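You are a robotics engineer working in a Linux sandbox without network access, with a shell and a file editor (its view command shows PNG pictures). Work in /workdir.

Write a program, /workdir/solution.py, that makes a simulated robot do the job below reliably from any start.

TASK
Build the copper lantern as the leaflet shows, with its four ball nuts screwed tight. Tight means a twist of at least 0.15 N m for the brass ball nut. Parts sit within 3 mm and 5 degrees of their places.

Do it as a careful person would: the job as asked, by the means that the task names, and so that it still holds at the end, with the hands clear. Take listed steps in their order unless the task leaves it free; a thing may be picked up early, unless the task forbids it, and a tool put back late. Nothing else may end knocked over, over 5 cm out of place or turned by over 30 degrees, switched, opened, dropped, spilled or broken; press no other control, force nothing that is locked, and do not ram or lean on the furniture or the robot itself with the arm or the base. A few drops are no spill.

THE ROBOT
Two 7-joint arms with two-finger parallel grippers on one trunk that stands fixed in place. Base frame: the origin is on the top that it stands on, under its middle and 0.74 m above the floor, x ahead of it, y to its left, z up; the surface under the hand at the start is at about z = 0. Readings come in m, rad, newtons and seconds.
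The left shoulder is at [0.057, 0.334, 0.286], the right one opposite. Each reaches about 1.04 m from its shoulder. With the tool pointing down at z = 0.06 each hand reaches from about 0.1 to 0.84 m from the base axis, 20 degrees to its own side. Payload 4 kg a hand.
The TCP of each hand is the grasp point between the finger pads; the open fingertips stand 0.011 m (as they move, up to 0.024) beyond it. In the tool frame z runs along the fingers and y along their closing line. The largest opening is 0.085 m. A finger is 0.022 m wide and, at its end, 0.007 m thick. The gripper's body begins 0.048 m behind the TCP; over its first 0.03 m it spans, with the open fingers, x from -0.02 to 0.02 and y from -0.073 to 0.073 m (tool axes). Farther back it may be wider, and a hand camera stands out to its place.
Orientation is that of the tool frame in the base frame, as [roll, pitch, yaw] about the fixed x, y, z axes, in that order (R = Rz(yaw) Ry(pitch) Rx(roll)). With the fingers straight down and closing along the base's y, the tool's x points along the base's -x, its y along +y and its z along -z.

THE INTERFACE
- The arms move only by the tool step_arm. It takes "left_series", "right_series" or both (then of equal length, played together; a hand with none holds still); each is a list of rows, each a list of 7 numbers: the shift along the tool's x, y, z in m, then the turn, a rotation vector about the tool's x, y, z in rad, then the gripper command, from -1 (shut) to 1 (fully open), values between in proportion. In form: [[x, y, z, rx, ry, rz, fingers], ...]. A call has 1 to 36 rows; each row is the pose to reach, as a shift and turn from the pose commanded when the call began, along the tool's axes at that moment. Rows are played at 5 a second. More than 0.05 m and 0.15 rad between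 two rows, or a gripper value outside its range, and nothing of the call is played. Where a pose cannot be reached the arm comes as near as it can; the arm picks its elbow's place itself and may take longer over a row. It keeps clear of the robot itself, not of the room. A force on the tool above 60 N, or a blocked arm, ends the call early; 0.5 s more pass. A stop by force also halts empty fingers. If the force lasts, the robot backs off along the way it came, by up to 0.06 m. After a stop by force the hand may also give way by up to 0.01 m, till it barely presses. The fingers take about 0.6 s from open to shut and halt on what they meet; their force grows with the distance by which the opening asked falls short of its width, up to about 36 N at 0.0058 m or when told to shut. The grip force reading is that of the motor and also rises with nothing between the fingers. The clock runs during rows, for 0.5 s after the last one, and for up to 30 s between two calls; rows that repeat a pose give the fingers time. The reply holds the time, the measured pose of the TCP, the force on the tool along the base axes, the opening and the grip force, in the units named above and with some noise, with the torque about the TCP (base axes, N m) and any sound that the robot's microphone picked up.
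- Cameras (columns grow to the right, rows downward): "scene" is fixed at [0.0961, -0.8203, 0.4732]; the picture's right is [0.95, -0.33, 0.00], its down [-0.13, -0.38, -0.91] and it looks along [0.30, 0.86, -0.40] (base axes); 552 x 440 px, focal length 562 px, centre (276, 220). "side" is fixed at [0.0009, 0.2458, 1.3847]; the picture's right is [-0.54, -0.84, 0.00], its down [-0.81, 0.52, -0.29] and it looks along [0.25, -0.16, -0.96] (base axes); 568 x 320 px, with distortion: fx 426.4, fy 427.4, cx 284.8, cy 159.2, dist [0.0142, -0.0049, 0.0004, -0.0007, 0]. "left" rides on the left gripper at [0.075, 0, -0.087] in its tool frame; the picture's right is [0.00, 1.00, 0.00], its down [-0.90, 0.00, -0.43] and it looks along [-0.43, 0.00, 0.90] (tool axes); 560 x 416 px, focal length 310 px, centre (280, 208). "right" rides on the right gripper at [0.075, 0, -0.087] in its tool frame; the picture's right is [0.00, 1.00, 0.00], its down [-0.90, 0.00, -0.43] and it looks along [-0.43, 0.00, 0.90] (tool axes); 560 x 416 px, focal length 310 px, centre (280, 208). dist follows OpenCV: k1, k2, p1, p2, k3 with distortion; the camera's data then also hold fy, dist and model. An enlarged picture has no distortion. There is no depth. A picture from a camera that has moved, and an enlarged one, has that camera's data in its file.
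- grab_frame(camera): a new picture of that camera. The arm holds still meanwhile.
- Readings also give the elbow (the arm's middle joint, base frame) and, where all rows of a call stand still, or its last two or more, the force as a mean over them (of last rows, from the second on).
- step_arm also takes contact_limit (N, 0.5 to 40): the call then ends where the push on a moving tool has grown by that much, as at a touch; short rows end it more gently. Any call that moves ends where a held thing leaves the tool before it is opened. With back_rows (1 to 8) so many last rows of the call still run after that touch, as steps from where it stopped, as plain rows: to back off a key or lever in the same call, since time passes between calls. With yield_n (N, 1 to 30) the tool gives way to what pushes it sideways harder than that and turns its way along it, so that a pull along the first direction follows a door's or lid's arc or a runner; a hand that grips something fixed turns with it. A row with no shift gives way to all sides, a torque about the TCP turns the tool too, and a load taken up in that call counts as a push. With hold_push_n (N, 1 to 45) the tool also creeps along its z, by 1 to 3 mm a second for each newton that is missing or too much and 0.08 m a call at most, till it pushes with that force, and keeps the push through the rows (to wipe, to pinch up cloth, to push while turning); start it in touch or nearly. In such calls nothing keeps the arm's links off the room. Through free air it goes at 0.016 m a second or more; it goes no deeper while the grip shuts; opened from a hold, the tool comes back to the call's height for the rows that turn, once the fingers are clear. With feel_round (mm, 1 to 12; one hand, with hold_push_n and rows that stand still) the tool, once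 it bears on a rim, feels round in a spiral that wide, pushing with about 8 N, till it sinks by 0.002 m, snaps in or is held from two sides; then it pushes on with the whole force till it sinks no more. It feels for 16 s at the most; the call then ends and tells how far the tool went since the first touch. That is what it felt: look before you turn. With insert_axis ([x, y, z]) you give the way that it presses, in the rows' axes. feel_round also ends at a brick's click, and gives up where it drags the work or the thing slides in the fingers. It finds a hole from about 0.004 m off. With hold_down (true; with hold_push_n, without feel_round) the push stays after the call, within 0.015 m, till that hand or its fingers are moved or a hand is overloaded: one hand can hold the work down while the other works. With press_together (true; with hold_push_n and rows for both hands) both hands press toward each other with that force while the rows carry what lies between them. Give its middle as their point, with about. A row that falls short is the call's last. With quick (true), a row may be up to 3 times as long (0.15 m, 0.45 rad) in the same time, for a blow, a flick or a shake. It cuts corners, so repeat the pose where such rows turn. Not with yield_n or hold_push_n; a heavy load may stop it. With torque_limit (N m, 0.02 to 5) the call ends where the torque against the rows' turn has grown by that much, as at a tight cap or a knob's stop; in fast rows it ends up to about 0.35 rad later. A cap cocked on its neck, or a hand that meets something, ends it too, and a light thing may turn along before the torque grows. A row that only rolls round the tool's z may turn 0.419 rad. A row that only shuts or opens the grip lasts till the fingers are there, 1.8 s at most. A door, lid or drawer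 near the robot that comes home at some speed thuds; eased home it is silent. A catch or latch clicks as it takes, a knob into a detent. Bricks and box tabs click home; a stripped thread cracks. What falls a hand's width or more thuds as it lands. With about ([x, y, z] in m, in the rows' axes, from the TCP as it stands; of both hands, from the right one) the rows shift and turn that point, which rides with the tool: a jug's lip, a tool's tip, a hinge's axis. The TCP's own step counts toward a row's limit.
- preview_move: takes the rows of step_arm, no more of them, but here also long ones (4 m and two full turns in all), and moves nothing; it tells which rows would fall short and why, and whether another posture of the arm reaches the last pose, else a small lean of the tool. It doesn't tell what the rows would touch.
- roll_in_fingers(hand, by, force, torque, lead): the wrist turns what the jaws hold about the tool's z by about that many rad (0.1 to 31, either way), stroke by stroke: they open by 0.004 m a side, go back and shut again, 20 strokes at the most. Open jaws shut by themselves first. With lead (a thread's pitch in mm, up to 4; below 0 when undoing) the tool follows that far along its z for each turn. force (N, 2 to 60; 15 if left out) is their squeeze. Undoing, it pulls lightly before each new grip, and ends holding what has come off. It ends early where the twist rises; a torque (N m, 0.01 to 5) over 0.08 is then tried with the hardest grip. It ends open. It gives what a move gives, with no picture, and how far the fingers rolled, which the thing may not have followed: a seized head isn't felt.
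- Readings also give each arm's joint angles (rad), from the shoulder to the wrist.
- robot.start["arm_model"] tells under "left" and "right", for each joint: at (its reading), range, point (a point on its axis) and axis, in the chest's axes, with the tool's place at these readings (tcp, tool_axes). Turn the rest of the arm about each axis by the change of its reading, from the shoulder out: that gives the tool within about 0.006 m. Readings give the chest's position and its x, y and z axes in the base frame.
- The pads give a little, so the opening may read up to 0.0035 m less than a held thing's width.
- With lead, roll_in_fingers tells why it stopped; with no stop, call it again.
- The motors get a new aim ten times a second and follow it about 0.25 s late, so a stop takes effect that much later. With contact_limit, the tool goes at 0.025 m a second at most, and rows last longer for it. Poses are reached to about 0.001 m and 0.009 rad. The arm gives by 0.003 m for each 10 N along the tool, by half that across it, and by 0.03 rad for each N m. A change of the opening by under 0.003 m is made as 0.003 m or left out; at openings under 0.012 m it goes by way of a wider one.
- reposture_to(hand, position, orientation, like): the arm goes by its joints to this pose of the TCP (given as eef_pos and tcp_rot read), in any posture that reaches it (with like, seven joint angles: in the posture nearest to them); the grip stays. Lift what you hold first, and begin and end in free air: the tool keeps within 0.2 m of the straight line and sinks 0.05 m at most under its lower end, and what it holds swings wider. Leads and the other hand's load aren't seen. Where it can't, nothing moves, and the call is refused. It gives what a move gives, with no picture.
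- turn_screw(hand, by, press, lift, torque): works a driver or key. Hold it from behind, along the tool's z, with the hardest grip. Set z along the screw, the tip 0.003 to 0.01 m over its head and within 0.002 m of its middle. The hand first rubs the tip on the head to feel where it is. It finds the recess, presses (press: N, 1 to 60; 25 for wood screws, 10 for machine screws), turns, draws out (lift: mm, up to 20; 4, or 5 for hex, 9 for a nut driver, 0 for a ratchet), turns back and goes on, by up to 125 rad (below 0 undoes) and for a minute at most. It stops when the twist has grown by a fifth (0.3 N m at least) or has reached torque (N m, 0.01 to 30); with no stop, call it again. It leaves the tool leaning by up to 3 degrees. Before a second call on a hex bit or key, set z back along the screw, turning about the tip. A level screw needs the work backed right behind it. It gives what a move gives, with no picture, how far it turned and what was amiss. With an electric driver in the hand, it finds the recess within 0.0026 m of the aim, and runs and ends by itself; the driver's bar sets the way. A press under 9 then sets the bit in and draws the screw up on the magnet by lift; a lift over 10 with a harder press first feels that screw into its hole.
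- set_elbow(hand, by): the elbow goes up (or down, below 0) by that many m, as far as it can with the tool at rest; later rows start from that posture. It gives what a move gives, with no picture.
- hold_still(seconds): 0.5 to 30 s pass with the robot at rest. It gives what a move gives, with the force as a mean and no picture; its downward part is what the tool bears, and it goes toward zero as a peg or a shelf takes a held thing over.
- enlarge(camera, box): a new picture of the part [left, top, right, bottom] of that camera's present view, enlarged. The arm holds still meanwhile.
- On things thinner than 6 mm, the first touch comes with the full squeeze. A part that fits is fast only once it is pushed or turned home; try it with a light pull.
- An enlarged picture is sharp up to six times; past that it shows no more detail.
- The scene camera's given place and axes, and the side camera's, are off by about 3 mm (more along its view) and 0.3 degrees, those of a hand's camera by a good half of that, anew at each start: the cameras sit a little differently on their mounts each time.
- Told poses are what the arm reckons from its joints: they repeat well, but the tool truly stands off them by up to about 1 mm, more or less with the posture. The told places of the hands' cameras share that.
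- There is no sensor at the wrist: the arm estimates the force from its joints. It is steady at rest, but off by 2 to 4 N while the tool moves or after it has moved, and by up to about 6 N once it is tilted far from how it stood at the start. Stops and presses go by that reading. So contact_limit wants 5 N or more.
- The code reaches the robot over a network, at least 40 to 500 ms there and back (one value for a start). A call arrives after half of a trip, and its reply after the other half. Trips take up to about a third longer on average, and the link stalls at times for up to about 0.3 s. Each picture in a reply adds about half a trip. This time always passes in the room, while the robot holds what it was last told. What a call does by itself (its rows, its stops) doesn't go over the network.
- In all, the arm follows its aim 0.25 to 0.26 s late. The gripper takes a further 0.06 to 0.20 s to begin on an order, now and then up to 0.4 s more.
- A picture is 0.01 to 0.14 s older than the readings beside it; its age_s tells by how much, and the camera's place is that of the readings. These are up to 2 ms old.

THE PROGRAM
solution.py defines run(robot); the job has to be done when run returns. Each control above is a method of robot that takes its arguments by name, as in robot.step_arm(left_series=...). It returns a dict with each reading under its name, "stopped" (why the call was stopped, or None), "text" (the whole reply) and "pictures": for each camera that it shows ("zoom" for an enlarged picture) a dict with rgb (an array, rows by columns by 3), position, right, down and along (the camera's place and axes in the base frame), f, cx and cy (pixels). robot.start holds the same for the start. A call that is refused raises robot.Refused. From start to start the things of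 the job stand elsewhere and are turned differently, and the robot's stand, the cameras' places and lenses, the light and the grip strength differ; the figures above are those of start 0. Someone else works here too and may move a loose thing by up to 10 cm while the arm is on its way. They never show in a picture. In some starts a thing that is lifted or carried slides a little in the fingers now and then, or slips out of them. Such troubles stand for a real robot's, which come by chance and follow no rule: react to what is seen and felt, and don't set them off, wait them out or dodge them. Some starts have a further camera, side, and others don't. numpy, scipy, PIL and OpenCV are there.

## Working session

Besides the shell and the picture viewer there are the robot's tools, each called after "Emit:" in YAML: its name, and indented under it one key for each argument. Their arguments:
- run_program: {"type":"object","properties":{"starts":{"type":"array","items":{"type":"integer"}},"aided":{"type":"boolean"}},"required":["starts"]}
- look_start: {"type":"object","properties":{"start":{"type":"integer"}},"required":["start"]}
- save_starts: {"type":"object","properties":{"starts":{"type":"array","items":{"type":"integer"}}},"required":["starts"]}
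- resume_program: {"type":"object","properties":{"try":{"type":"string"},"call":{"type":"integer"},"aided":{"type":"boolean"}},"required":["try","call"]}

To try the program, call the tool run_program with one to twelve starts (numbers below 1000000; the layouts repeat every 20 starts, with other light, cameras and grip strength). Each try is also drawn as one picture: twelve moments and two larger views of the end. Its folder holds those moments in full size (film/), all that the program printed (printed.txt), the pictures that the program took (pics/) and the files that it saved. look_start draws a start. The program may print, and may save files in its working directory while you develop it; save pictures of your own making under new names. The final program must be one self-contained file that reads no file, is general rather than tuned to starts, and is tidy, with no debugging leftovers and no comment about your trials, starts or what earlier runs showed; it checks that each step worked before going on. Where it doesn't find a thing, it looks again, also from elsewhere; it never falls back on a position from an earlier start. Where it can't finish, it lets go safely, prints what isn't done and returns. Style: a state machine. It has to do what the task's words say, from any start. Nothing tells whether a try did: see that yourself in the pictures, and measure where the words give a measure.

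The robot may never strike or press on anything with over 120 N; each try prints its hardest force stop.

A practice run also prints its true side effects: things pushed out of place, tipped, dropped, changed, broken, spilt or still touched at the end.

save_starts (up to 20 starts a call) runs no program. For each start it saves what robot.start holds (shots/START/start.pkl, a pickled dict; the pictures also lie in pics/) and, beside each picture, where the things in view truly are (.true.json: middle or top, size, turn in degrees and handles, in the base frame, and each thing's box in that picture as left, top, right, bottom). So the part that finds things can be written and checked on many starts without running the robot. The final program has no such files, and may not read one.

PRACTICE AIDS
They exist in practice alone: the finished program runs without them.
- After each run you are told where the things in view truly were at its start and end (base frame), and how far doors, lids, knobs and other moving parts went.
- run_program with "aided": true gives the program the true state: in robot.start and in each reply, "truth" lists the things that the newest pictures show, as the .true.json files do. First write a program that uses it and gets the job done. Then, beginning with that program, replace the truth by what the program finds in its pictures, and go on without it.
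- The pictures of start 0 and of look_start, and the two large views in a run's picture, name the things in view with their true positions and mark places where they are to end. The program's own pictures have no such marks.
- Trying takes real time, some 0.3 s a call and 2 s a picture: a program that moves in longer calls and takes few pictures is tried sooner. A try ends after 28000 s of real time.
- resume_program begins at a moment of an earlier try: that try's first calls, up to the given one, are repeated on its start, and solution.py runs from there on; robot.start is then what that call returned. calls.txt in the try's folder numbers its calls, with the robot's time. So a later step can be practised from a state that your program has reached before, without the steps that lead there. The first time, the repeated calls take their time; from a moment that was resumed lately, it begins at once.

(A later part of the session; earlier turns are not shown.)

```bash
cd /workdir; cat src/e_world.py
```

```text
# ---------------------------------------------------------------- the leaflet

ALL_ROUND = np.arange(24) * np.pi / 12
LEANS = np.radians([0, 10, -10, 20, -20, 30, -30, 40, -40])
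CLEAR_HEIGHT = 0.175        # whatever travels keeps above this
THREAD = 6.5 * MM           # how far a nut runs down its rod
THREAD_TURN = 2 * np.pi * THREAD / PITCH


class Job:
    """One step of the leaflet: where its parts go and how they are handled (given in mm).

    `seats` are (x, y, z, yaw) on the base, and `entry` is how far above its seat a part can first
    touch. `grips` are (x, y, fingertip height, heading) on the part, across `width`. A round part
    that has toppled is taken at the height `waist` on its axis.
    """

    def __init__(self, shape, seats, entry, width, grips, waist=0.0, squeeze=0.0, may_lean=True):
        self.shape, self.entry, self.width, self.squeeze = shape, entry * MM, width * MM, squeeze * MM
        self.waist = UP * waist * MM
        self.seats = [upright(x * MM, y * MM, z * MM, yaw) for x, y, z, yaw in seats]
        self.grip_places, self.leans = grips, LEANS if may_lean else LEANS[:1]
        self.straddle, self.depth = self.width + 16 * MM, shape.height - grips[0][2] * MM
        self.turns = np.arange(0, 6.2, shape.period) if shape.period else ALL_ROUND

    def across(self, width):
        """The same job with a close grip across another width, for a part that has toppled."""
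        job = copy.copy(self)
        job.width, job.straddle = width, width + 8 * MM
        job.squeeze = self.squeeze and self.squeeze + width - self.width
        return job

    def grips(self, lean):
        """Poses of the tool in the part's frame."""
        pad, corner = 6 * MM, 11 * MM * abs(np.sin(lean))
        back = pose((0, 0, pad - fingertip_reach(self.width)))
        return [tool_pose((x * MM, y * MM, tip * MM + pad * np.cos(lean) + corner), heading, lean) @ back
                for x, y, tip, heading in self.grip_places]


def all_round(tip):
    return [(0, 0, tip, heading) for heading in ALL_ROUND]


LEAFLET = [
    Job(HOLDER, [(0, 0, 20, 0)], 5, 47.2, all_round(13), waist=31),
    Job(TEA_LIGHT, [(0, 0, 47.5, 0)], 9, 38, all_round(10.5), waist=9.3, squeeze=35, may_lean=False),
    Job(POST, [(x, y, 26, 0) for x, y in RODS], 119, 15, all_round(54), waist=56),
    Job(PANE, [(52 * np.sin(a), -52 * np.cos(a), 14, a) for a in QUARTERS], 11, 4.6,
        [(0, 0, 70, heading) for heading in (0, np.pi)]),
    Job(FRAME, [(0, 0, 126, 0)], 19, 29,
        [(51 * np.sin(a), -51 * np.cos(a), -6, a + flip) for a in QUARTERS for flip in (0, np.pi)]),
    Job(NUT, [(*RODS[k], 136, 0) for k in (0, 2, 1, 3)], 9, 25.4, all_round(2.5), waist=9.4, may_lean=False),
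    Job(ROOF, [(0, 0, 129, 0)], 7, 18, all_round(50), waist=64),
]
JOBS = {job.shape: job for job in LEAFLET}


# ---------------------------------------------------------------- what is on the table

TABLE_CORNER = np.array([-0.08, -0.8, 0.0])
TABLE_CELLS = np.mgrid[-0.08:0.70:0.003, -0.8:0.62:0.003].reshape(2, -1).T
VOXEL, VOXEL_COUNTS = 0.008, (98, 178, 38)
FOUND = 0.45                # least share of a thing's edges that pictures from afar have to bear out
CONFIRMED = 0.55            # the same for a single, close picture
RACKS = {POST: POST_RACK, PANE: PANE_RACK, FRAME: FRAME_REST}
SLOTS = {POST: [upright(-32 * MM, y * MM, POST.stored_at) for y in (-78, -26, 26, 78)],
         PANE: [upright(0, y * MM, PANE.stored_at) for y in (-71.7, -23.9, 23.9, 71.7)]}


class Thing:
    """A part or a rack. A fitted part has a `seat` on the base and the `plan` that brought it there."""

    def __init__(self, shape, T):
        self.shape, self.T = shape, T
        self.seat = self.plan = None
        self.checked = self.tight = self.astray = self.askew = False
        self.stagings = self.revisits = self.turned = self.stops = 0

    @property
    def corners(self):
        return apply(self.T, self.shape.corners)

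    @property
    def toppled(self):
        return self.askew and tilt_of(self.T) > 0.5

    def gap(self, points):
        local = apply(inv(self.T), points)
        return np.min([solid.gap(local) for solid in self.shape.solids], axis=0)

    def covers(self, cells, margin):
        """Which cells of the table lie within a margin of its outline, seen from above."""
        outline = ConvexHull(self.corners[:, :2]).equations
        return (cells @ outline[:, :2].T + outline[:, 2]).max(axis=1) < margin


def room_at(room, points):
    """The distances of points from what a map of the room counts as taken."""
    index = ((points - TABLE_CORNER) / VOXEL).astype(int)
    mapped = ((index >= 0) & (index < room.shape)).all(axis=1)
    return np.where(mapped, room[tuple(index.T * mapped)], 1)


def crowding(gap):
    return (max(0.016 - gap, 0) / 0.01) ** 2


class World:
    """The things found so far, and the room that unknown things may take up."""

    def __init__(self):
        self.base, self.things, self.mistaken = None, [], []
        self.room = self.first_room = None
        self.blocked = []           # poses of the tool that did not work out
        self.upset = False          # whether anything has fallen so far

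    def all_of(self, shape):
        return [thing for thing in self.things if thing.shape is shape]

    def loose(self, shape):
        """The parts that may be taken next; one that lies askew on the lantern comes before all others."""
        things = [thing for thing in self.all_of(shape) if thing.seat is None]
        return [thing for thing in things if thing.astray] or things

    def fitted(self, shape=None):
        return [thing for thing in self.things if thing.seat is not None and shape in (None, thing.shape)]

    def free_seats(self, job):
        return [seat for seat in job.seats if all(apart(seat, thing.seat) > 0.01 for thing in self.fitted(job.shape))]

    def next_job(self):
        return next((job for job in LEAFLET if self.free_seats(job)), None)

    def lose(self, thing):
        """Forgets a part that may have ended up anywhere, and any way up."""
        self.things = [other for other in self.things if other is not thing]
        self.upset = True

    def bodies(self, but=()):
        return [(thing.shape.solids, thing.T, 0.7 * MM) for thing in self.things if thing not in but]

    def move_base(self, T):
        self.base.T = T
        for thing in self.fitted():
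            thing.T = T @ thing.seat

    def lantern(self):
        """The base with all that is fitted, as one shape. Panes have play, so they only hide."""
        edges, solids = [BASE.edges], list(BASE.solids)
        for thing in self.fitted():
            rows = thing.shape.edges if thing.shape is FRAME else thing.shape.edges[::2]
            solids += [Solid(apply(thing.seat, solid.corners) / MM) for solid in thing.shape.solids]
            if thing.checked and thing.shape is not PANE:
                edges.append(placed(rows, thing.seat))
        edges = np.vstack(edges)
        bold = np.arange(len(edges)) % (len(edges) // 150) == 0
        return Shape("lantern", [edges[bold]], [edges[~bold]], solids, BASE.period, "any", round_spots(62, 25, 8))

    def match_seated(self, thing, view):
        """Looks for a fitted part at its seat, where a pane may lean in its groove."""
        spans = (2 * MM, 2 * MM, 0, 0, 0, 0)
        doubt = [2 * MM, 2 * MM, 0.7 * MM, 0.01, 0.01, 0.05 if thing.shape.period else 1e-6]
        if thing.shape is PANE:
            spans, doubt = (1 * MM, 0, 0, 0.06, 0, 0), [1 * MM, 0.7 * MM, 0.5 * MM, 0.05, 0.005, 0.01]
        return locate(thing.shape, level(self.base.T) @ thing.seat, [view], spans, doubt, self.bodies(but=[thing]))

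    # ------------------------------------------------------------ taking stock

    def places(self, shape):
        """Where a part of this shape could stand: on the free table, or on its own rack."""
        cells, heights = TABLE_CELLS, np.zeros(len(TABLE_CELLS))
        for thing in self.things:
            if thing.shape is POST_RACK and shape in (NUT, POST) or thing.shape is PANE_RACK and shape is PANE:
                heights[thing.covers(cells, 0)] = shape.stored_at
            elif thing.shape is FRAME_REST and shape is FRAME:
                heights[thing.covers(cells, 0.02)] = shape.stored_at
            else:
                heights[thing.covers(cells, 0.005)] = np.nan
        if shape in RACKS and not self.all_of(RACKS[shape]):
            heights += shape.stored_at
        return np.c_[cells, heights][~np.isnan(heights)]

    def find_base(self, views):
        """The cameras are not calibrated yet and may disagree, so one view that bears the base out will do."""
        for match in detect(BASE, views, np.c_[TABLE_CELLS, np.zeros(len(TABLE_CELLS))]):
            singles = (fit(BASE, match.T, [view], resting_doubt(BASE), reach=3 * MM) for view in views)
            if any(single.share > CONFIRMED and single.count > 200 for single in singles):
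                self.base = Thing(BASE, match.T)
                self.things = [self.base]
                return
        raise Trouble("the lantern base was not found")

    def find_lantern(self, views):
        """Finds the base again, with whatever it carries by now."""
        lantern, before = self.lantern(), grounded(self.base.T)
        cells = TABLE_CELLS[norm(TABLE_CELLS - before[:2, 3]) < 0.15]
        found = detect(lantern, views, np.c_[cells, np.zeros(len(cells))])[:1]
        starts = [before] + [m.T @ upright(yaw=a) for m in found for a in QUARTERS]
        nearest = sorted(views, key=lambda view: apart(view.camera, starts[-1]))[:4]
        best = max((fit(lantern, T, nearest, resting_doubt(BASE)) for T in starts),
                   key=lambda m: m.share - 0.02 * abs(wrap(yaw_of(m.T) - yaw_of(before))))
        if best.share < FOUND:
            raise Trouble("the lantern was not found")
        self.move_base(best.T)

    def find_parts(self, views):
        """Forgets the loose parts and finds them anew.

        From afar a squat part looks much the same any way up, so after a fall it only counts where it stood before.
        """
        before = [t for t in self.things if not t.askew]
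        self.things = [t for t in self.things if t.shape not in JOBS or t.seat is not None or t.astray]
        for shape in (FRAME, ROOF, PANE, POST, HOLDER, TEA_LIGHT, NUT):
            missing = len(JOBS[shape].seats) - len(self.all_of(shape))
            if missing:
                self.find(shape, views, missing)
            if self.upset and shape.height < 2 * shape.radius:
                self.things = [t for t in self.things if t.shape is not shape or t.seat is not None or t.astray
                               or any(old.shape is shape and apart(old.T, t.T) < 4 * MM for old in before)]

    def find(self, shape, views, missing):
        """Adds the likeliest parts of a shape. A slot of their rack speaks for one, an earlier mistake against it."""
        others = self.bodies()
        matches = [m for m in detect(shape, views, self.places(shape), others, missing) if m.share > FOUND]
        if shape in SLOTS:
            if not self.all_of(RACKS[shape]):
                self.find_rack(shape, matches, views)
            slots = [rack.T @ slot for rack in self.all_of(RACKS[shape]) for slot in SLOTS[shape]]
            matches += [Match(m.T, m.share + 0.2, m.count) for m in confirm(shape, slots, views, others)
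                        if m.share > FOUND]
        for match in matches:
            match.share -= 0.1 * sum(t.shape is shape and apart(t.T, match.T) < 0.008 for t in self.mistaken)
        matches = [m for m in distinct(matches, missing) if m.share > FOUND + 0.08]
        self.things += [Thing(shape, m.T) for m in matches]
        if shape is FRAME and matches and not self.all_of(FRAME_REST):
            self.find_frame_rest(matches[0].T, views)

    def find_rack(self, shape, matches, views):
        """Adds the rack, which is sought under pairs of parts that stand as far apart as two of its slots."""
        rack, guesses = RACKS[shape], []
        for a, b in sorted(itertools.permutations(matches, 2), key=lambda pair: -pair[0].share - pair[1].share):
            x, y = (b.T - a.T)[:2, 3]
            guesses += [upright(*a.T[:2, 3], shape.stored_at, np.arctan2(-x, y)) @ inv(first)
                        for first, second in itertools.combinations(SLOTS[shape], 2)
                        if abs(apart(first, second) - np.hypot(x, y)) < 5 * MM]
        found = distinct([locate(rack, T, views, (3 * MM, 3 * MM, 0, 0, 0, 0.04), resting_doubt(rack), step=1.5 * MM)
                          for T in guesses[:12]], 1)
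        self.things += [Thing(rack, m.T) for m in found if m.share > FOUND]

    def find_frame_rest(self, T, views):
        """The frame lies on a bar that runs across its window one way or the other."""
        def bare(rest):
            spots = apply(rest, [(0, y * MM, 12 * MM) for y in (-28, -22, 22, 28)])
            return sum(view.sample(view.colour("table"), view.project(spots)).sum()
                       for view in views if view.shows(view.project(spots)).all())

        self.things.append(Thing(FRAME_REST, min((upright(*T[:2, 3], 0, yaw_of(T) + a) for a in QUARTERS[:2]),
                                                 key=bare)))

    def suspects(self, shape, views):
        """Where a part may lie in any posture: most likely at a new blot on the table, else on or by something."""
        table = np.c_[TABLE_CELLS, np.zeros(len(TABLE_CELLS))]
        blots = ndimage.label(self.room[..., :1] < 0)[0]
        old = np.isin(blots, np.r_[0, blots[self.first_room < 0]])
        lone = room_at(VOXEL * ndimage.distance_transform_edt(old), table) < (0 if old.all() else 0.02)
        room = room_at(self.room, table)
        beside, upon = (room < 0.015) & (room_at(self.first_room, table) > room + 0.015), []
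        for thing in (thing for thing in self.things if thing.shape.radius > 0.06):
            beside |= thing.covers(TABLE_CELLS, 0.03) & ~thing.covers(TABLE_CELLS, 0)
            top = apply(thing.T, thing.shape.solids[0].corners)[:, 2].max()
            upon.append(table[thing.covers(TABLE_CELLS, 0.01)] + UP * top)
        matches, others = [], self.bodies()
        for places, credit in [(table[lone], 0.3), (table[beside & ~lone], 0)] + [(top, 0) for top in upon]:
            for posture in POSTURES[shape]:
                for match in detect(posture, views, coloured_places(posture, views, places, others), others):
                    mistakes = sum(t.shape is shape and apart(t.T, match.T) < 0.012 for t in self.mistaken)
                    matches.append(Match(match.T, match.share * min(match.count / 100, 1) + credit - 0.2 * mistakes, 0))
        return [match.T for match in distinct(matches, 4)]

    def map_room(self, views):
        """Whatever no camera saw through, down to the table or to a known thing, counts as taken.

        The tall things are leaflets, whose faces slope away from the robot.
        """
        centres = TABLE_CORNER + VOXEL * (np.indices(VOXEL_COUNTS).reshape(3, -1).T + 0.5)
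        known = [solid.corners for solid in STAND] + [apply(thing.T, solid.corners)
                                                      for thing in self.things for solid in thing.shape.solids]
        free = np.zeros(len(centres), bool)
        for view in views:
            explained = view.colour("table").astype(np.uint8)
            for corners in known:
                if apply(inv(view.camera), corners)[:, 2].min() > 0.03:
                    cv2.fillConvexPoly(explained, cv2.convexHull(view.project(corners).astype(np.int32)), 1)
            explained = cv2.morphologyEx(explained, cv2.MORPH_CLOSE, np.ones((7, 7), np.uint8))
            free |= view.sample(explained * view.clear, view.project(centres)) > 0
        taken = np.logical_and.accumulate(~free.reshape(VOXEL_COUNTS), axis=2)
        tall = taken[..., round(0.15 / VOXEL)]
        slopes = 3 + 2.1 * ndimage.distance_transform_edt(tall, sampling=(1, 10))
        taken[tall] &= np.arange(VOXEL_COUNTS[2]) < slopes[tall, None]
        self.room = VOXEL * (ndimage.distance_transform_edt(~taken) - ndimage.distance_transform_edt(taken) - 0.5)
        if self.first_room is None:
            self.first_room = self.room[..., :1].copy()

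    # ------------------------------------------------------------ clearance

    def tightness(self, tool, opening, taken):
        """How crowded the hand is at a pose: 0 with room to spare, infinite where it would touch."""
        points = apply(tool, hand_skin(round(opening / MM)))
        low = points[points[:, 2] < 0.23]
        gaps = [np.inf if points[:, 2].min() > 1.5 * MM else 0]
        gaps += [solid.gap(points[::3]).min() - 0.008 for solid in STAND if solid.gap(tool[:3, 3]) < 0.3]
        for thing in self.things:
            near = low[norm(low[:, :2] - thing.T[:2, 3]) < thing.shape.radius + 0.02]
            near = near[near[:, 2] < thing.corners[:, 2].max() + 0.02]
            gap = thing.gap(near).min(initial=1)
            gaps.append(gap + 0.012 if thing is taken and gap > 2 * MM else gap)
        if min(gaps) < 1.0 * MM:
            return np.inf
        return sum(map(crowding, gaps)) + 2 * crowding(max(room_at(self.room, points).min() - 0.01, -0.04))


# ---------------------------------------------------------------- planning

DETOUR = 5                  # the cost of setting a part down on the way


class Plan:
    """Which arm takes which part by which grip, and where it goes: a seat, or a spot on the table."""

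    def __init__(self, cost, arm, thing, grip, goal, seat, job):
        self.cost, self.arm, self.thing, self.grip, self.goal, self.seat = cost, arm, thing, grip, goal, seat
        self.job, self.righting, self.origin = job, thing.toppled, None


def overhead(foot, grip):
    """The tool's pose with the part straight above `foot`, at travelling height."""
    hanging = 8 * MM * (grip[2, 3] < 0.02) + 0.04 * min(tilt_of(foot), 1)
    return raised(foot, CLEAR_HEIGHT - foot[2, 3] + hanging) @ grip


def viewpoint(foot, grip):
    """Where the goal is looked at from; a part that is held off its middle is moved out of the view."""
    aside = (foot @ grip)[:3, 1] * inv(grip)[1, 3]
    return shifted(overhead(foot, grip), 2.6 * aside)


def pad_spot(heights, leans):
    """Where on the pads to hold a point, (across, behind the tip), so that they clear the table in two leans."""
    across = np.arange(-7, 8)[:, None] * MM
    spare = heights - 2.5 * MM - 11 * MM * np.abs(np.sin(leans)) - across * np.sin(leans)
    depths = np.minimum((spare / np.maximum(np.cos(leans), 0.05)).min(axis=1), 12 * MM)
    best = np.minimum(depths, 11 * MM - np.abs(across[:, 0])).argmax()
    return across[best, 0], depths[best]


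class Planner:
    """Weighs the ways of moving one of a job's parts."""

    def __init__(self, world, arms, job):
        self.world, self.arms, self.job, self.known = world, arms, job, {}

    def cost(self, arm, foot, grip, taken=None, job=None):
        """What speaks against this arm holding a part at `foot`."""
        tool = foot @ grip
        key = (tool.round(4) + 0.0).tobytes()
        if (arm, key) not in self.known:
            high = [overhead(foot, grip)] + ([] if taken else [viewpoint(foot, grip)])
            self.known[arm, key] = max(arm.strain(T) for T in [tool] + high)
            if self.job.shape is NUT and not taken and not job:
                self.known[arm, key] += abs(arm.posture(tool)[0][6])
        if self.known[arm, key] < np.inf and key not in self.known:
            self.known[key] = (self.world.tightness(tool, (job or self.job).straddle, taken)
                               + 2 * DETOUR * sum(mismatch(tool, T) < 0.025 for T in self.world.blocked))
        return self.known[arm, key] + self.known.get(key, 0)

    def plans(self, goals, lean, extra):
        """The best way to one of the goals, which are (pose, seat) pairs, for each good grip."""
        plans = []
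        for arm, thing in itertools.product(self.arms, self.world.loose(self.job.shape) if goals else []):
            grips = [(0, grip) for grip in self.job.grips(lean)]
            if thing.shape is FRAME and self.world.upset:
                grips += [(DETOUR, raised(grip, 8.5 * MM)) for _, grip in grips]
            picks = sorted(((shallow + self.cost(arm, thing.T, grip, thing), grip) for shallow, grip in grips),
                           key=lambda pick: pick[0])
            for pick_cost, grip in picks[:8]:
                if pick_cost == np.inf:
                    break
                ways = [(self.cost(arm, T @ upright(yaw=turn), grip)
                         + 0.05 * abs(wrap(yaw_of(T) + turn - yaw_of(thing.T))), T @ upright(yaw=turn), seat)
                        for T, seat in goals for turn in self.job.turns]
                cost, goal, seat = min(ways, key=lambda way: way[0])
                if cost < np.inf:
                    cost += pick_cost + extra + 2 * DETOUR * thing.stagings * (seat is None)
                    plans.append(Plan(cost, arm, thing, grip, goal, seat, self.job))
        return plans

    def free_spots(self, arms, radius, reach=(0.3, 0.62)):
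        """Roomy places on the table within this reach of one of the arms, best first."""
        cells = np.mgrid[0.12:0.56:0.02, -0.44:0.45:0.02].reshape(2, -1).T
        points = np.c_[cells, np.full(len(cells), 0.004)]
        others = [thing.gap(points) for thing in self.world.things] + [solid.gap(points) for solid in STAND]
        room = np.min(others + [room_at(self.world.room, points)], axis=0)
        scores = np.minimum(room - radius, 0.06) - 0.05 * norm(cells - self.world.base.T[:2, 3])
        easy = np.any([np.digitize(norm(cells - arm.shoulder[:2]), reach) == 1 for arm in arms], axis=0)
        scores[~easy | (room < radius + 0.015)] = -np.inf
        return [upright(*cells[k]) for k in peaks(cells, scores, 0.05, 12)]

    def staging_goals(self):
        """Spots where a part can be set down, to be taken from there straight to its seat."""
        seats = [self.world.base.T @ seat @ upright(yaw=turn)
                 for seat in self.world.free_seats(self.job) for turn in self.job.turns]
        fitters = [arm for arm in self.arms
                   if any(self.cost(arm, T, grip) < 6 for T in seats for grip in self.job.grips(0)[:8])]
        return [(T, None) for T in self.free_spots(fitters, self.job.shape.radius)] if fitters else []

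    def tumbles(self, thing):
        """Yields (cost, grip, width, pose on the table) for turning a toppled part about the line of the grip.

        It is stood up, or laid from its head onto its side. A post may stand on either end; the other
        parts drop onto their feet from a slight tilt.
        """
        job, tilt = self.job, tilt_of(thing.T)
        waist = apply(thing.T, job.waist)
        steps = [(0, tilt - 0.27) if tilt < 1.95 else (DETOUR, tilt - 0.27 - np.pi / 2)]
        if thing.shape is POST:
            steps = [(0, tilt), (0, tilt - np.pi)]
        for yaw, (cost, step) in itertools.product(ALL_ROUND[::2] if tilt > 3 else [bearing(thing.T)], steps):
            turned = pose(turn=(0, -step, 0)) @ inv(upright(*waist, yaw)) @ thing.T
            turned = raised(turned, -apply(turned, job.shape.corners)[:, 2].min())
            heights = np.array([waist[2] - max(thing.corners[:, 2].min(), 0), apply(turned, job.waist)[2]])
            for side, lean in itertools.product((1, -1), np.radians(np.arange(-37.5, 38, 7.5))):
                leans = np.array([lean, lean + side * step])
                across, depth = pad_spot(heights, leans)
                if depth > 2 * MM and -0.67 < leans[1] < 1.12:
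                    tool = tool_pose(waist, yaw + (side < 0) * np.pi, lean)
                    grip = inv(thing.T) @ tool @ pose((-across, 0, depth - fingertip_reach(job.width)))
                    yield cost + leans @ leans + 6 * MM / depth, grip, job.width, turned

    def shuffles(self, thing):
        """Yields the same for merely moving a toppled part into the open, by whatever grip there is room for."""
        middle, corners = apply(thing.T, thing.shape.middle), thing.corners
        turned = shifted(thing.T, -np.r_[middle[:2], corners[:, 2].min()])
        holds = [upright(*middle, bearing(thing.T) + yaw) @ upright(x * MM) for yaw in ALL_ROUND for x in (0, -6, 6)]
        if thing.shape is POST:
            holds = [upright(*apply(thing.T, UP * z * MM), bearing(thing.T) + yaw)
                     for yaw in (0, np.pi) for z in range(10, 100, 10)]
        for hold, lean, most in itertools.product(holds, LEANS[[0, 3, 4]], (8 * MM, 1.5 * MM)):
            sides = apply(inv(hold), corners)[:, 1]
            point, width = apply(hold, (0, (sides.min() + sides.max()) / 2, 0)), np.ptp(sides)
            depth = min(point[2] - max(corners[:, 2].min(), 0) - 2.5 * MM - 11 * MM * abs(np.sin(lean)), most)
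            if depth > 1 * MM and width < 0.07:
                tool = tool_pose(point, yaw_of(hold), lean) @ pose((0, 0, depth - fingertip_reach(width)))
                awkward = 3 * abs(np.sin(2 * (yaw_of(hold) - bearing(thing.T)))) + norm(point - middle) / 0.02
                yield 2 * DETOUR + awkward + abs(lean) + 6 * MM / depth, inv(thing.T) @ tool, width, turned

    def rightings(self, thing, ways):
        """The plans for a toppled part, by cost. A hand that leans far points away from its shoulder."""
        radius, plans = max(thing.shape.radius, thing.shape.height / 2), []
        ways = [(cost, grip, self.job.across(width), turned) for cost, grip, width, turned in ways]
        for arm in self.arms:
            spots = {True: self.free_spots([arm], radius, (0.48, 0.64)), False: self.free_spots([arm], radius)}
            picks = [(way[0] + self.cost(arm, thing.T, way[1], thing, way[2]), *way[1:]) for way in ways]
            for pick_cost, grip, job, turned in sorted(picks, key=lambda pick: pick[0])[:6]:
                steep = lean_of(turned @ grip) > 0.67
                for spot, twist in itertools.product(spots[steep], (-0.25, 0, 0.25) if steep else range(-2, 3)):
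                    outward = np.arctan2(*(spot[:3, 3] - arm.shoulder)[1::-1])
                    goal = spot @ upright(yaw=outward + twist - heading_of(turned @ grip)) @ turned
                    cost = (pick_cost + self.cost(arm, goal, grip, None, job) + arm.strain(plumb(overhead(goal, grip)))
                            + abs(wrap(bearing(goal) - outward)) * (abs(goal[2, 2]) < 0.9))
                    plans.append(Plan(cost, arm, thing, grip, goal, None, job))
        return sorted((plan for plan in plans if plan.cost < np.inf), key=lambda plan: plan.cost)

    def best_first(self):
        """Yields the plans by cost; leaning grips and detours are only worked out when they are needed."""
        first = self.world.loose(self.job.shape)[0]
        if first.toppled:
            plans = self.rightings(first, self.tumbles(first))
            if not plans or plans[0].cost > 2.5 * DETOUR:
                plans += self.rightings(first, self.shuffles(first))
            yield from sorted(plans, key=lambda plan: plan.cost)
            return
        goals = {False: [(self.world.base.T @ seat, seat) for seat in self.world.free_seats(self.job)]}
        kinds = [(4 * abs(lean), lean, False) for lean in self.job.leans]
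        if self.job.shape not in (PANE, FRAME):
            kinds += [(4 * abs(lean) + DETOUR, lean, True) for lean in LEANS]
        plans = []
        for least, lean, staged in sorted(kinds):
            while plans and plans[0].cost < least + 1.5:
                yield plans.pop(0)
            if staged not in goals:
                goals[staged] = self.staging_goals()
            plans = sorted(plans + self.plans(goals[staged], lean, least), key=lambda plan: plan.cost)
        yield from plans
```

```bash
cd /workdir; sed -n 1,290p src/f_machine.py
```

```text
# ---------------------------------------------------------------- the state machine

class State(enum.Enum):
    SURVEY = enum.auto()
    CHOOSE = enum.auto()
    APPROACH = enum.auto()
    GRASP = enum.auto()
    LIFT = enum.auto()
    CARRY = enum.auto()
    ALIGN = enum.auto()
    INSERT = enum.auto()
    SCREW = enum.auto()
    RELEASE = enum.auto()
    CHECK = enum.auto()
    TAKE_UP = enum.auto()
    SET_UP = enum.auto()
    REVISIT = enum.auto()
    REGRIP = enum.auto()
    PUT_BACK = enum.auto()
    RECOVER = enum.auto()
    GIVE_UP = enum.auto()
    FINISH = enum.auto()
    DONE = enum.auto()


SURVEY_ROWS = {"left": (0.39, 0.22, 0.05, -0.12), "right": (-0.56, -0.39, -0.22, -0.05, 0.12)}
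HOVER = 6 * MM
TIGHT = 0.24                # N m; well over what the leaflet asks, as the wrist's reading is rough
MOST_LEAN = np.radians(1.5)
RETRY_SHIFTS = np.array([(0, 0), (0, 0), (1, 0), (-1, 0), (0, 1), (0, -1), (2.5, 0), (-2.5, 0)]) * MM
MOST_PLANS = 30
MOST_REVISITS = 8
MOST_SETBACKS = 20          # in a row, with no part fitted between them


class Builder:
    """Each state is a method that returns the next state."""

    def __init__(self, robot):
        self.robot = robot
        self.arms = [Arm(robot, "left"), Arm(robot, "right")]
        self.world = World()
        self.calibrated = self.lantern_lost = False
        self.plan = None
        self.held = None            # the part's pose in the tool frame, while one is held
        self.surveys = self.setbacks = self.retries = 0

    # ------------------------------------------------------------ looking

    def make_way_for(self, arm):
        for other in self.arms:
            if other is not arm:
                other.park()

    def survey_views(self):
        """Pictures of the whole table; each survey takes them from other places."""
        views, aside = [], (0, 0.04, -0.04)[self.surveys % 3]
        for arm in self.arms:
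            self.make_way_for(arm)
            arm.asked = WIDEST
            for k, y in enumerate(SURVEY_ROWS[arm.side]):
                x = (0.42, 0.25)[(k + (arm.side == "left") + self.surveys) % 2]
                arm.swing(tool_pose((x, y + aside + arm.sign * 0.075, 0.38), -arm.sign * np.pi / 2))
                views.append(arm.look())
        self.surveys += 1
        return views

    def views_from(self, arm, tools, points):
        self.make_way_for(arm)
        views = []
        for tool in tools:
            arm.swing(tool)
            views.append(arm.look(points))
        return views

    def calibrate_cameras(self):
        base = self.world.base
        for arm in reversed(self.arms):
            views = self.views_from(arm, arm.round_about(raised(base.T, 0.215)[:3, 3]), base.corners)
            base.T = calibrate(arm.lens, views, base.T)
        self.calibrated = True

    def close_views(self, place, size):
        """Pictures of a place from four sides; the hand keeps as far off as things around it demand."""
        aloof = np.array([0.33, np.clip(place[1], -0.5, 0.4), 0.38])
        for share in np.linspace(0, 1, 6):
            rounds = {arm: arm.round_about((1 - share) * np.r_[place[:2], 0.215] + share * aloof) for arm in self.arms}
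            costs = {arm: max(arm.strain(tool) + self.world.tightness(tool, WIDEST, None) for tool in tools)
                     + 40 * norm(tools[0][:2, 3] - place[:2]) for arm, tools in rounds.items()}
            arm = min(costs, key=costs.get)
            if costs[arm] < 2.5 + 40 * share * norm(place[:2] - aloof[:2]):
                break
        return self.views_from(arm, rounds[arm], place + size * np.array(list(itertools.product((-1, 1), repeat=3))))

    def search(self, shape, views):
        """Looks closely at whatever might be a part that has fallen, and adds it if it is one."""
        world = self.world
        for guess in world.suspects(shape, views):
            size = max(shape.radius, shape.height / 2)
            close = self.close_views(guess[:3, 3] + UP * min(shape.radius, shape.height / 2), size)
            match = examine(shape, guess, close, world.bodies())
            thing = Thing(shape, match.T)
            _log("  examined", shape.name, guess[:3, 3] / MM, "share %.2f/%d" % (match.share, match.count), apply(match.T, shape.middle) / MM, np.degrees(tilt_of(match.T)).round())
            if match.share > CONFIRMED:
                thing.askew = tilt_of(match.T) * size > 2.5 * MM
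                world.things.append(thing)
                world.map_room(views)
                return
            world.mistaken.append(Thing(shape, guess))

    def sight_part(self, span, turn):
        """Finds the wanted part within `span` of where it was seen; returns the view."""
        arm, thing = self.plan.arm, self.plan.thing
        view = arm.look(thing.corners, span + 3 * MM)
        spans = (span, span, 0, 0, 0, turn if thing.shape.period else 0)
        match = locate(thing.shape, level(thing.T), [view], spans, resting_doubt(thing.shape),
                       self.world.bodies(but=[thing]), step=span / 7)
        if match.share < CONFIRMED or match.count < 20:
            thing.astray = False
            self.world.mistaken.append(thing)
            raise Trouble(f"the {thing.shape.name} is not where it was")
        thing.T = match.T
        return view

    def sight_lantern(self, span, doubt):
        """Finds the lantern within `span` of where it was seen, if enough of it shows; returns the view."""
        arm, world = self.plan.arm, self.world
        lantern, others = world.lantern(), world.bodies(but=[world.base] + world.fitted())
        view = arm.look(apply(world.base.T, lantern.corners), span)
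        match = locate(lantern, grounded(world.base.T), [view], (span, span, 0, 0, 0, span / 0.1),
                       [doubt, doubt, 0.7 * MM, 0.003, 0.003, doubt / 0.1], others, step=1.2 * MM)
        if match.count >= 60:
            if match.share < FOUND:
                self.lantern_lost = True
                raise Trouble("the lantern is not where it was")
            world.move_base(match.T)
        return view

    def sight_rod(self):
        """Takes the lantern's place from the very rod that the nut goes on, as the frame has play on the rods."""
        world, rod = self.world, grounded(self.goal())
        view = self.plan.arm.look(apply(rod, ROD_TIP.corners))
        match = locate(ROD_TIP, rod, [view], (2 * MM, 2 * MM, 0, 0, 0, 0), [3 * MM] * 2 + [1e-6] * 4,
                       [(NUT.solids, self.plan.thing.T, 0.7 * MM)], step=0.7 * MM)
        world.move_base(shifted(grounded(world.base.T), (match.T - rod)[:3, 3] * (match.share > CONFIRMED)))

    def sight_held(self):
        """Finds how the part now sits in the fingers. Only edges that run across the picture show a slide."""
        arm, thing, shape = self.plan.arm, self.plan.thing, self.plan.thing.shape
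        if not self.holding():
            raise Trouble(f"the {shape.name} is no longer between the fingers")
        start, room = arm.at @ self.held, max(self.plan.job.depth - self.slide(), 4 * MM)
        view = arm.look(np.vstack([apply(T, shape.corners) for T in (start, raised(start, -room))]), 6 * MM)
        across = shape.edges[np.abs(view.trace(shape.edges, start[None])[1][0, :, 1]) > 0.5]
        spin = {ROOF: 0.05, FRAME: 0.01, PANE: 0.005}.get(shape, 1e-6)
        doubt = [0.6 * MM, 0.3 * MM, 0.4 * MM, 0.005, 0.01, spin]
        pivot = plumb(arm.at)
        firm = fit(shape, start, [view], doubt, pivot=pivot, reach=1.2 * MM, edges=across)
        slid = locate(shape, raised(start, -room / 2), [view], (3 * MM, 0, room / 2 + 6 * MM, 0, 0.03, 0),
                      [2 * MM, 0.3 * MM, room, 0.01, 0.015, spin], pivot=pivot, step=0.7 * MM, edges=across)
        match = fit(shape, (slid if slid.share > firm.share + 0.12 else firm).T, [view], doubt, pivot=pivot,
                    reach=0.7 * MM)
        if match.share < CONFIRMED:
            raise Trouble(f"the {shape.name} does not show in the fingers")
        self.held, thing.T = inv(view.tool) @ match.T, match.T

    def sight_placed(self):
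        """Finds the part that was let go, at its seat or close to it; None if it does not show."""
        arm, thing, goal = self.plan.arm, self.plan.thing, self.goal()
        view = arm.look(apply(goal, thing.shape.corners), 8 * MM)
        match = self.world.match_seated(thing, view)
        astray = locate(thing.shape, raised(goal, 5 * MM), [view], (7 * MM, 7 * MM, 7 * MM, 0, 0, 0),
                        [8 * MM, 8 * MM, 8 * MM, 0.05, 0.05, 0.05 if thing.shape.period else 1e-6],
                        self.world.bodies(but=[thing]), step=1.4 * MM)
        if astray.share > match.share + 0.15:
            match = astray
        return match.T if match.share > FOUND else None

    # ------------------------------------------------------------ handling

    def holding(self):
        return self.held is not None and self.plan.arm.opening > self.plan.job.squeeze + 1.2 * MM

    def slide(self):
        """How far the held part has slid down in the fingers."""
        return -(self.plan.grip @ self.held)[2, 3]

    def grip_pose(self):
        T, grip = self.plan.thing.T, self.plan.grip
        tool = level(T) @ grip
        tool[:2, 3] = (T @ grip)[:2, 3]
        return tool

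    def grip_held(self):
        """The part's pose in the fingers that have just shut; the pads centre and square it."""
        offset = inv(self.plan.arm.at) @ self.grip_pose()
        return pose(offset[:3, 3] * (1, 0, 1), turn_of(offset) * (0, 1, 0)) @ inv(self.plan.grip)

    def goal(self):
        """Where the part's foot has to go."""
        plan = self.plan
        if plan.seat is None:
            return plan.goal
        seat = level(self.world.base.T) @ plan.seat
        return seat @ upright(yaw=min(plan.job.turns, key=lambda a: abs(wrap(yaw_of(seat) + a - yaw_of(plan.goal)))))

    def entry(self):
        """How far above its goal the held part can first touch."""
        if self.plan.seat is not None:
            return self.plan.job.entry
        return {POST: 30 * MM, PANE: 13 * MM}.get(self.plan.thing.shape, 0) if self.plan.goal[2, 3] > 3 * MM else 0

    def bring_foot_to(self, height, guarded=False):
        """Takes the held part to a height over its goal, and makes up for what the arm stays short."""
        arm, goal = self.plan.arm, self.goal()
        aside = RETRY_SHIFTS[self.retries % len(RETRY_SHIFTS)]
        foot = shifted(goal, upright(yaw=heading_of(goal @ self.plan.grip))[:3, :3] @ (*aside, height))
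        tool = foot @ inv(self.held)
        if not guarded:
            arm.slide(tool)
        elif arm.feel(straight(arm.aim, tool, 0.005), 10):
            raise Trouble(f"the {self.plan.thing.shape.name} met something on its way down")
        short = (foot - arm.at @ self.held)[:3, 3] * (1, 1, 0)
        if guarded and norm(short) > 0.4 * MM:
            arm.nudge(0.6 * short)
        self.plan.thing.T = arm.at @ self.held

    def lower_to(self, tool):
        """Takes the hand over a pose and feels its way down to it."""
        arm = self.plan.arm
        arm.follow(straight(arm.aim, raised(tool, arm.aim[2, 3] - tool[2, 3])))
        if arm.feel(straight(arm.aim, tool, 0.005), 9):
            self.world.blocked.append(tool)
            raise Trouble("the hand met something on its way down")

    def shut(self):
        arm, job = self.plan.arm, self.plan.job
        arm.grip(job.squeeze)
        if abs(arm.opening - job.width + 1 * MM) > (7 if self.plan.righting else 3) * MM:
            self.world.blocked.append(arm.at)
            raise Trouble(f"the fingers did not take the {job.shape.name}")

    def let_go(self):
        """Opens the fingers, only a crack at first, so that the part comes to rest before it is free to tip."""
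        arm, job = self.plan.arm, self.plan.job
        for opening in (job.width + 4 * MM, job.straddle):
            if arm.asked < opening:
                arm.grip(opening)
        self.held = None

    def withdraw(self):
        """Takes the hand clear of the part and all around it."""
        self.let_go()
        self.plan.arm.rise_to(max(CLEAR_HEIGHT, self.plan.thing.corners[:, 2].max()) + 0.038)

    # ------------------------------------------------------------ states

    def survey(self):
        """Finds the base and all loose parts from above."""
        if not self.surveys:
            for arm in self.arms:
                arm.rise_to(0.38)
            for arm in sorted(self.arms, key=lambda arm: -arm.sign * arm.at[1, 3]):
                arm.unwind()
        views = self.survey_views()
        if self.calibrated:
            self.world.find_lantern(views)
        else:
            self.world.find_base(views)
            self.calibrate_cameras()
        self.world.find_parts(views)
        self.world.map_room(views)
        self.lantern_lost, job = False, self.world.next_job()
        if job and not self.world.loose(job.shape):
            self.search(job.shape, views)
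        return State.CHOOSE

    def choose(self):
        """Takes the leaflet's next step and picks a part, an arm and a grip for it."""
        self.plan, self.retries = None, 0
        if self.setbacks > MOST_SETBACKS:
            return State.GIVE_UP
        for thing in self.world.fitted():
            if not thing.checked and thing.revisits < MOST_REVISITS:
                self.plan = thing.plan
                return State.REVISIT
        job = self.world.next_job()
        if job is None:
```

```bash
cd /workdir; sed -n 291,540p src/f_machine.py
```

```text
            return State.FINISH
        if not self.world.loose(job.shape):
            self.setbacks += 2
            raise Trouble(f"no {job.shape.name} was found")
        for plan in itertools.islice(Planner(self.world, self.arms, job).best_first(), MOST_PLANS):
            self.make_way_for(plan.arm)
            above_part, above_goal = overhead(plan.thing.T, plan.grip), overhead(plan.goal, plan.grip)
            if plan.arm.can_follow([above_part, plan.thing.T @ plan.grip, above_part,
                                    viewpoint(plan.goal, plan.grip), above_goal, plan.goal @ plan.grip]):
                self.plan = plan
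                return State.TAKE_UP if plan.thing.askew else State.APPROACH
        self.setbacks += 2
        raise Trouble(f"neither arm can move the {job.shape.name}")

    def approach(self):
        """Checks the part from above and lowers the open fingers round it."""
        arm = self.plan.arm
        arm.asked = self.plan.job.straddle
        arm.swing(overhead(level(self.plan.thing.T), self.plan.grip))
        self.sight_part(9 * MM, 0.09)
        self.lower_to(self.grip_pose())
        return State.GRASP

    def grasp(self):
        """Centres the fingers on the part and shuts them."""
        arm, thing = self.plan.arm, self.plan.thing
        view = self.sight_part(4 * MM, 0.04)
        miss = (self.grip_pose() - view.tool)[:3, 3]
        if norm(miss) > 0.6 * MM:
            arm.nudge(miss)
        self.shut()
        self.held, self.plan.origin, thing.astray = self.grip_held(), level(thing.T), False
        return State.LIFT

    def lift(self):
        """Lifts the part and checks the hold; one that has slid too far goes back, to be taken anew."""
        plan = self.plan
        plan.arm.rise_to(overhead(plan.goal, plan.grip)[2, 3])
        self.sight_held()
        if self.slide() > plan.job.depth / 2 and plan.goal is not plan.origin and not self.retries:
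            print(f"LIFT: the {plan.thing.shape.name} has slid by {self.slide() / MM:.0f} mm")
            return State.PUT_BACK
        return State.CARRY

    def carry(self):
        """Takes the part over its goal."""
        arm, over_goal = self.plan.arm, raised(viewpoint(self.goal(), self.plan.grip), self.slide())
        arm.rise_to(over_goal[2, 3])
        arm.swing(over_goal)
        return State.ALIGN

    def align(self):
        """Lines the part up over its goal: first from travelling height, then from just above."""
        seated = self.plan.seat is not None
        self.sight_held()
        if seated:
            self.sight_lantern(7 * MM, 10 * MM)
        if seated and self.plan.thing.shape is NUT:
            self.sight_rod()
        high, low = CLEAR_HEIGHT - self.goal()[2, 3], self.entry() + HOVER
        self.bring_foot_to(high)
        self.bring_foot_to(low, guarded=True)
        if seated and high - low > 0.06:
            self.sight_lantern(1.2 * MM, 0.7 * MM)
            self.bring_foot_to(low)
        return State.INSERT

    def insert(self):
        """Lowers the part until it bears, and checks that this is at its seat."""
        plan, arm, thing = self.plan, self.plan.arm, self.plan.thing
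        on_thread = thing.shape is NUT and plan.seat is not None
        bottom = self.goal()[2, 3] + THREAD * on_thread
        drop = (arm.at @ self.held)[2, 3] - bottom
        entered, beyond = min(HOVER + 4 * MM, drop), drop + (1.5 if plan.seat is None else 15) * MM
        marks = [raised(arm.aim, -depth) for depth in (0, entered, max(drop - 4 * MM, entered), beyond)]
        path = [T for a, b, stride in zip(marks, marks[1:], (1 * MM, 5 * MM, 1 * MM)) for T in straight(a, b, stride)]
        touched = arm.feel(path, 8)
        thing.T = arm.at @ self.held
        short = thing.T[2, 3] - bottom
        _log(f"  touched {touched} at {short / MM:.1f} mm")
        if not touched and plan.seat is not None:
            raise Trouble(f"the {thing.shape.name} found nothing to stand on")
        if short > (0.6 * MM if on_thread else np.clip(self.entry() / 2, 3 * MM, 5 * MM)):
            raise Trouble(f"the {thing.shape.name} stopped {short / MM:.0f} mm too high")
        if plan.seat is None:
            return State.RELEASE
        self.sight_lantern(2.4 * MM, 1 * MM)
        thing.seat, thing.plan = plan.seat, plan
        return State.SCREW if on_thread else State.RELEASE

    def screw(self):
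        """Turns the nut on. It is tight once the twist is reached at the end of its thread, or again and again."""
        arm, nut = self.plan.arm, self.plan.thing
        self.held = None
        turned, stopped = arm.roll(31.0, TIGHT)
        nut.turned, nut.stops = nut.turned + max(turned, 1.0), nut.stops + stopped
        nut.T = raised(self.goal(), THREAD * max(1 - nut.turned / THREAD_TURN, 0))
        nut.tight = stopped and (nut.turned > 0.8 * THREAD_TURN or nut.stops > 2)
        if nut.tight:
            return State.RELEASE
        if nut.turned > (2 + nut.revisits / 2) * THREAD_TURN:
            raise Trouble("the ball nut does not come tight")
        return State.REGRIP if arm.at[2, 3] > self.grip_pose()[2, 3] + 3 * MM else State.SCREW

    def release(self):
        """Lets go and rises clear."""
        self.withdraw()
        if self.plan.seat is not None:
            return State.CHECK
        self.plan.thing.T = self.goal()
        self.plan.thing.stagings += 1
        self.setbacks += 1
        if self.plan.thing.askew:
            self.world.lose(self.plan.thing)
        return State.SURVEY if self.lantern_lost or self.plan.thing.askew else State.CHOOSE

    def check(self):
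        """Looks whether the part sits as the leaflet shows, and whether the panes still stand upright."""
        thing, world = self.plan.thing, self.world
        view = self.sight_lantern(6 * MM, 5 * MM)
        goal, T = self.goal(), self.sight_placed()
        if T is None:
            world.lose(thing)
            raise Trouble(f"the {thing.shape.name} does not show where it was put")
        miss = norm(apply(T, thing.shape.middle) - apply(goal, thing.shape.middle))
        _log("  off", (apply(T, thing.shape.middle) - apply(goal, thing.shape.middle)) / MM, np.degrees(tilt_of(T)))
        if thing.shape is PANE:
            for pane in world.fitted(PANE):
                pane.checked &= tilt_of(world.match_seated(pane, view).T) < MOST_LEAN
        in_place = miss < 3 * MM and tilt_of(T) < (MOST_LEAN if thing.shape is PANE else np.radians(5))
        if in_place and (thing.tight or thing.shape is not NUT):
            thing.checked, self.setbacks = True, 0
            return State.CHOOSE
        print(f"CHECK: the {thing.shape.name} sits {miss / MM:.0f} mm off its place")
        thing.T, thing.revisits, self.setbacks = T, thing.revisits + 1, self.setbacks + 1
        if thing.shape is NUT or thing.shape is PANE and norm(T[:3, 3] - goal[:3, 3]) < 3 * MM:
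            return State.REGRIP if thing.revisits < MOST_REVISITS else State.CHOOSE
        thing.seat, thing.astray = None, True
        return State.CHOOSE

    def take_up(self):
        """Takes a fallen part just as it lies."""
        plan, arm = self.plan, self.plan.arm
        arm.asked = plan.job.straddle
        arm.swing(overhead(plan.thing.T, plan.grip))
        arm.raise_elbow()
        self.lower_to(plan.thing.T @ plan.grip)
        self.shut()
        self.held, plan.origin = inv(plan.grip), plan.thing.T
        return State.SET_UP if plan.righting else State.LIFT

    def set_up(self):
        """Turns a toppled part in the air and sets it down on the table."""
        plan, arm = self.plan, self.plan.arm
        tool, above = plan.goal @ plan.grip, overhead(plan.goal, plan.grip)
        arm.rise_to(overhead(plan.origin, plan.grip)[2, 3])
        arm.swing(plumb(above))
        arm.swing(above)
        arm.raise_elbow()
        self.lower_to(raised(tool, 6 * MM))
        arm.feel(straight(arm.aim, raised(tool, -2 * MM), 1 * MM), 8)
        return State.RELEASE

    def revisit(self):
        """Goes back over a fitted part that is not known to sit well."""
        arm = self.plan.arm
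        self.plan.thing.revisits += 1
        self.make_way_for(arm)
        arm.asked = self.plan.job.straddle
        arm.swing(overhead(self.goal(), self.plan.grip))
        return State.CHECK

    def regrip(self):
        """Takes a fitted part anew where it stands: a nut to screw it on, a leaning pane to stand it upright."""
        arm, thing, goal = self.plan.arm, self.plan.thing, self.goal()
        tool = goal @ self.plan.grip
        self.let_go()
        if thing.shape is NUT:
            height = np.clip(thing.T[2, 3] - goal[2, 3], 0, THREAD)
            self.lower_to(tool_pose(tool[:3, 3] + UP * height, heading_of(arm.aim)))
            return State.SCREW
        self.lower_to(shifted(tool, apply(thing.T, thing.shape.middle) - apply(goal, thing.shape.middle)))
        arm.slide(tool)
        arm.grip(self.plan.job.squeeze)
        return State.RELEASE

    def put_back(self):
        """Turns the plan round, so that the held part returns to where it was taken from."""
        self.plan.seat, self.plan.goal, self.retries = None, self.plan.origin, 0
        return State.CARRY

    def recover(self):
        """Tries again with the part that is still held, or else takes stock anew."""
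        if self.setbacks > MOST_SETBACKS:
            return State.GIVE_UP
        if self.holding() and self.plan.thing.seat is None:
            self.retries += 1
            if self.plan.righting:
                self.plan.goal = self.plan.origin
                return State.SET_UP if self.retries < 3 else State.GIVE_UP
            hopeless = self.lantern_lost or self.retries >= len(RETRY_SHIFTS)
            return State.PUT_BACK if hopeless and self.plan.goal is not self.plan.origin else State.CARRY
        if self.held is not None and self.plan.thing.seat is None:
            self.world.lose(self.plan.thing)
        if self.plan:
            self.withdraw()
        self.plan = None
        return State.SURVEY

    def give_up(self):
        """Sets down what is held: where it came from or, if the arm does not get there, straight below."""
        if self.holding():
            arm, above = self.plan.arm, overhead(self.plan.origin, self.plan.grip)
            with contextlib.suppress(Trouble):
                arm.rise_to(above[2, 3])
                arm.swing(above)
            arm.feel(straight(arm.aim, raised(arm.aim, -(arm.at @ self.held)[2, 3] - 0.01), 0.004), 8)
        if self.plan:
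            self.withdraw()
        return State.FINISH

    def finish(self):
        """Tells what is not done, and takes both hands away."""
        missing = {job.shape.name: len(job.seats) - sum(thing.checked for thing in self.world.fitted(job.shape))
                   for job in LEAFLET}
        undone = [f"{count} x {name}" for name, count in missing.items() if count]
        print("Not done: " + ", ".join(undone) if undone else "The lantern is built.")
        if not self.holding():
            for arm in self.arms:
                arm.park()
        return State.DONE

    def step(self, state):
        try:
            return getattr(self, state.name.lower())()
        except (Trouble, self.robot.Refused) as trouble:
            print(f"{state.name}: {trouble}")
            self.setbacks += 1
            return {State.GIVE_UP: State.FINISH, State.FINISH: State.DONE}.get(state, State.RECOVER)


def run(robot):
    builder, state = Builder(robot), State.SURVEY
    while state is not State.DONE:
        state = builder.step(state)
```

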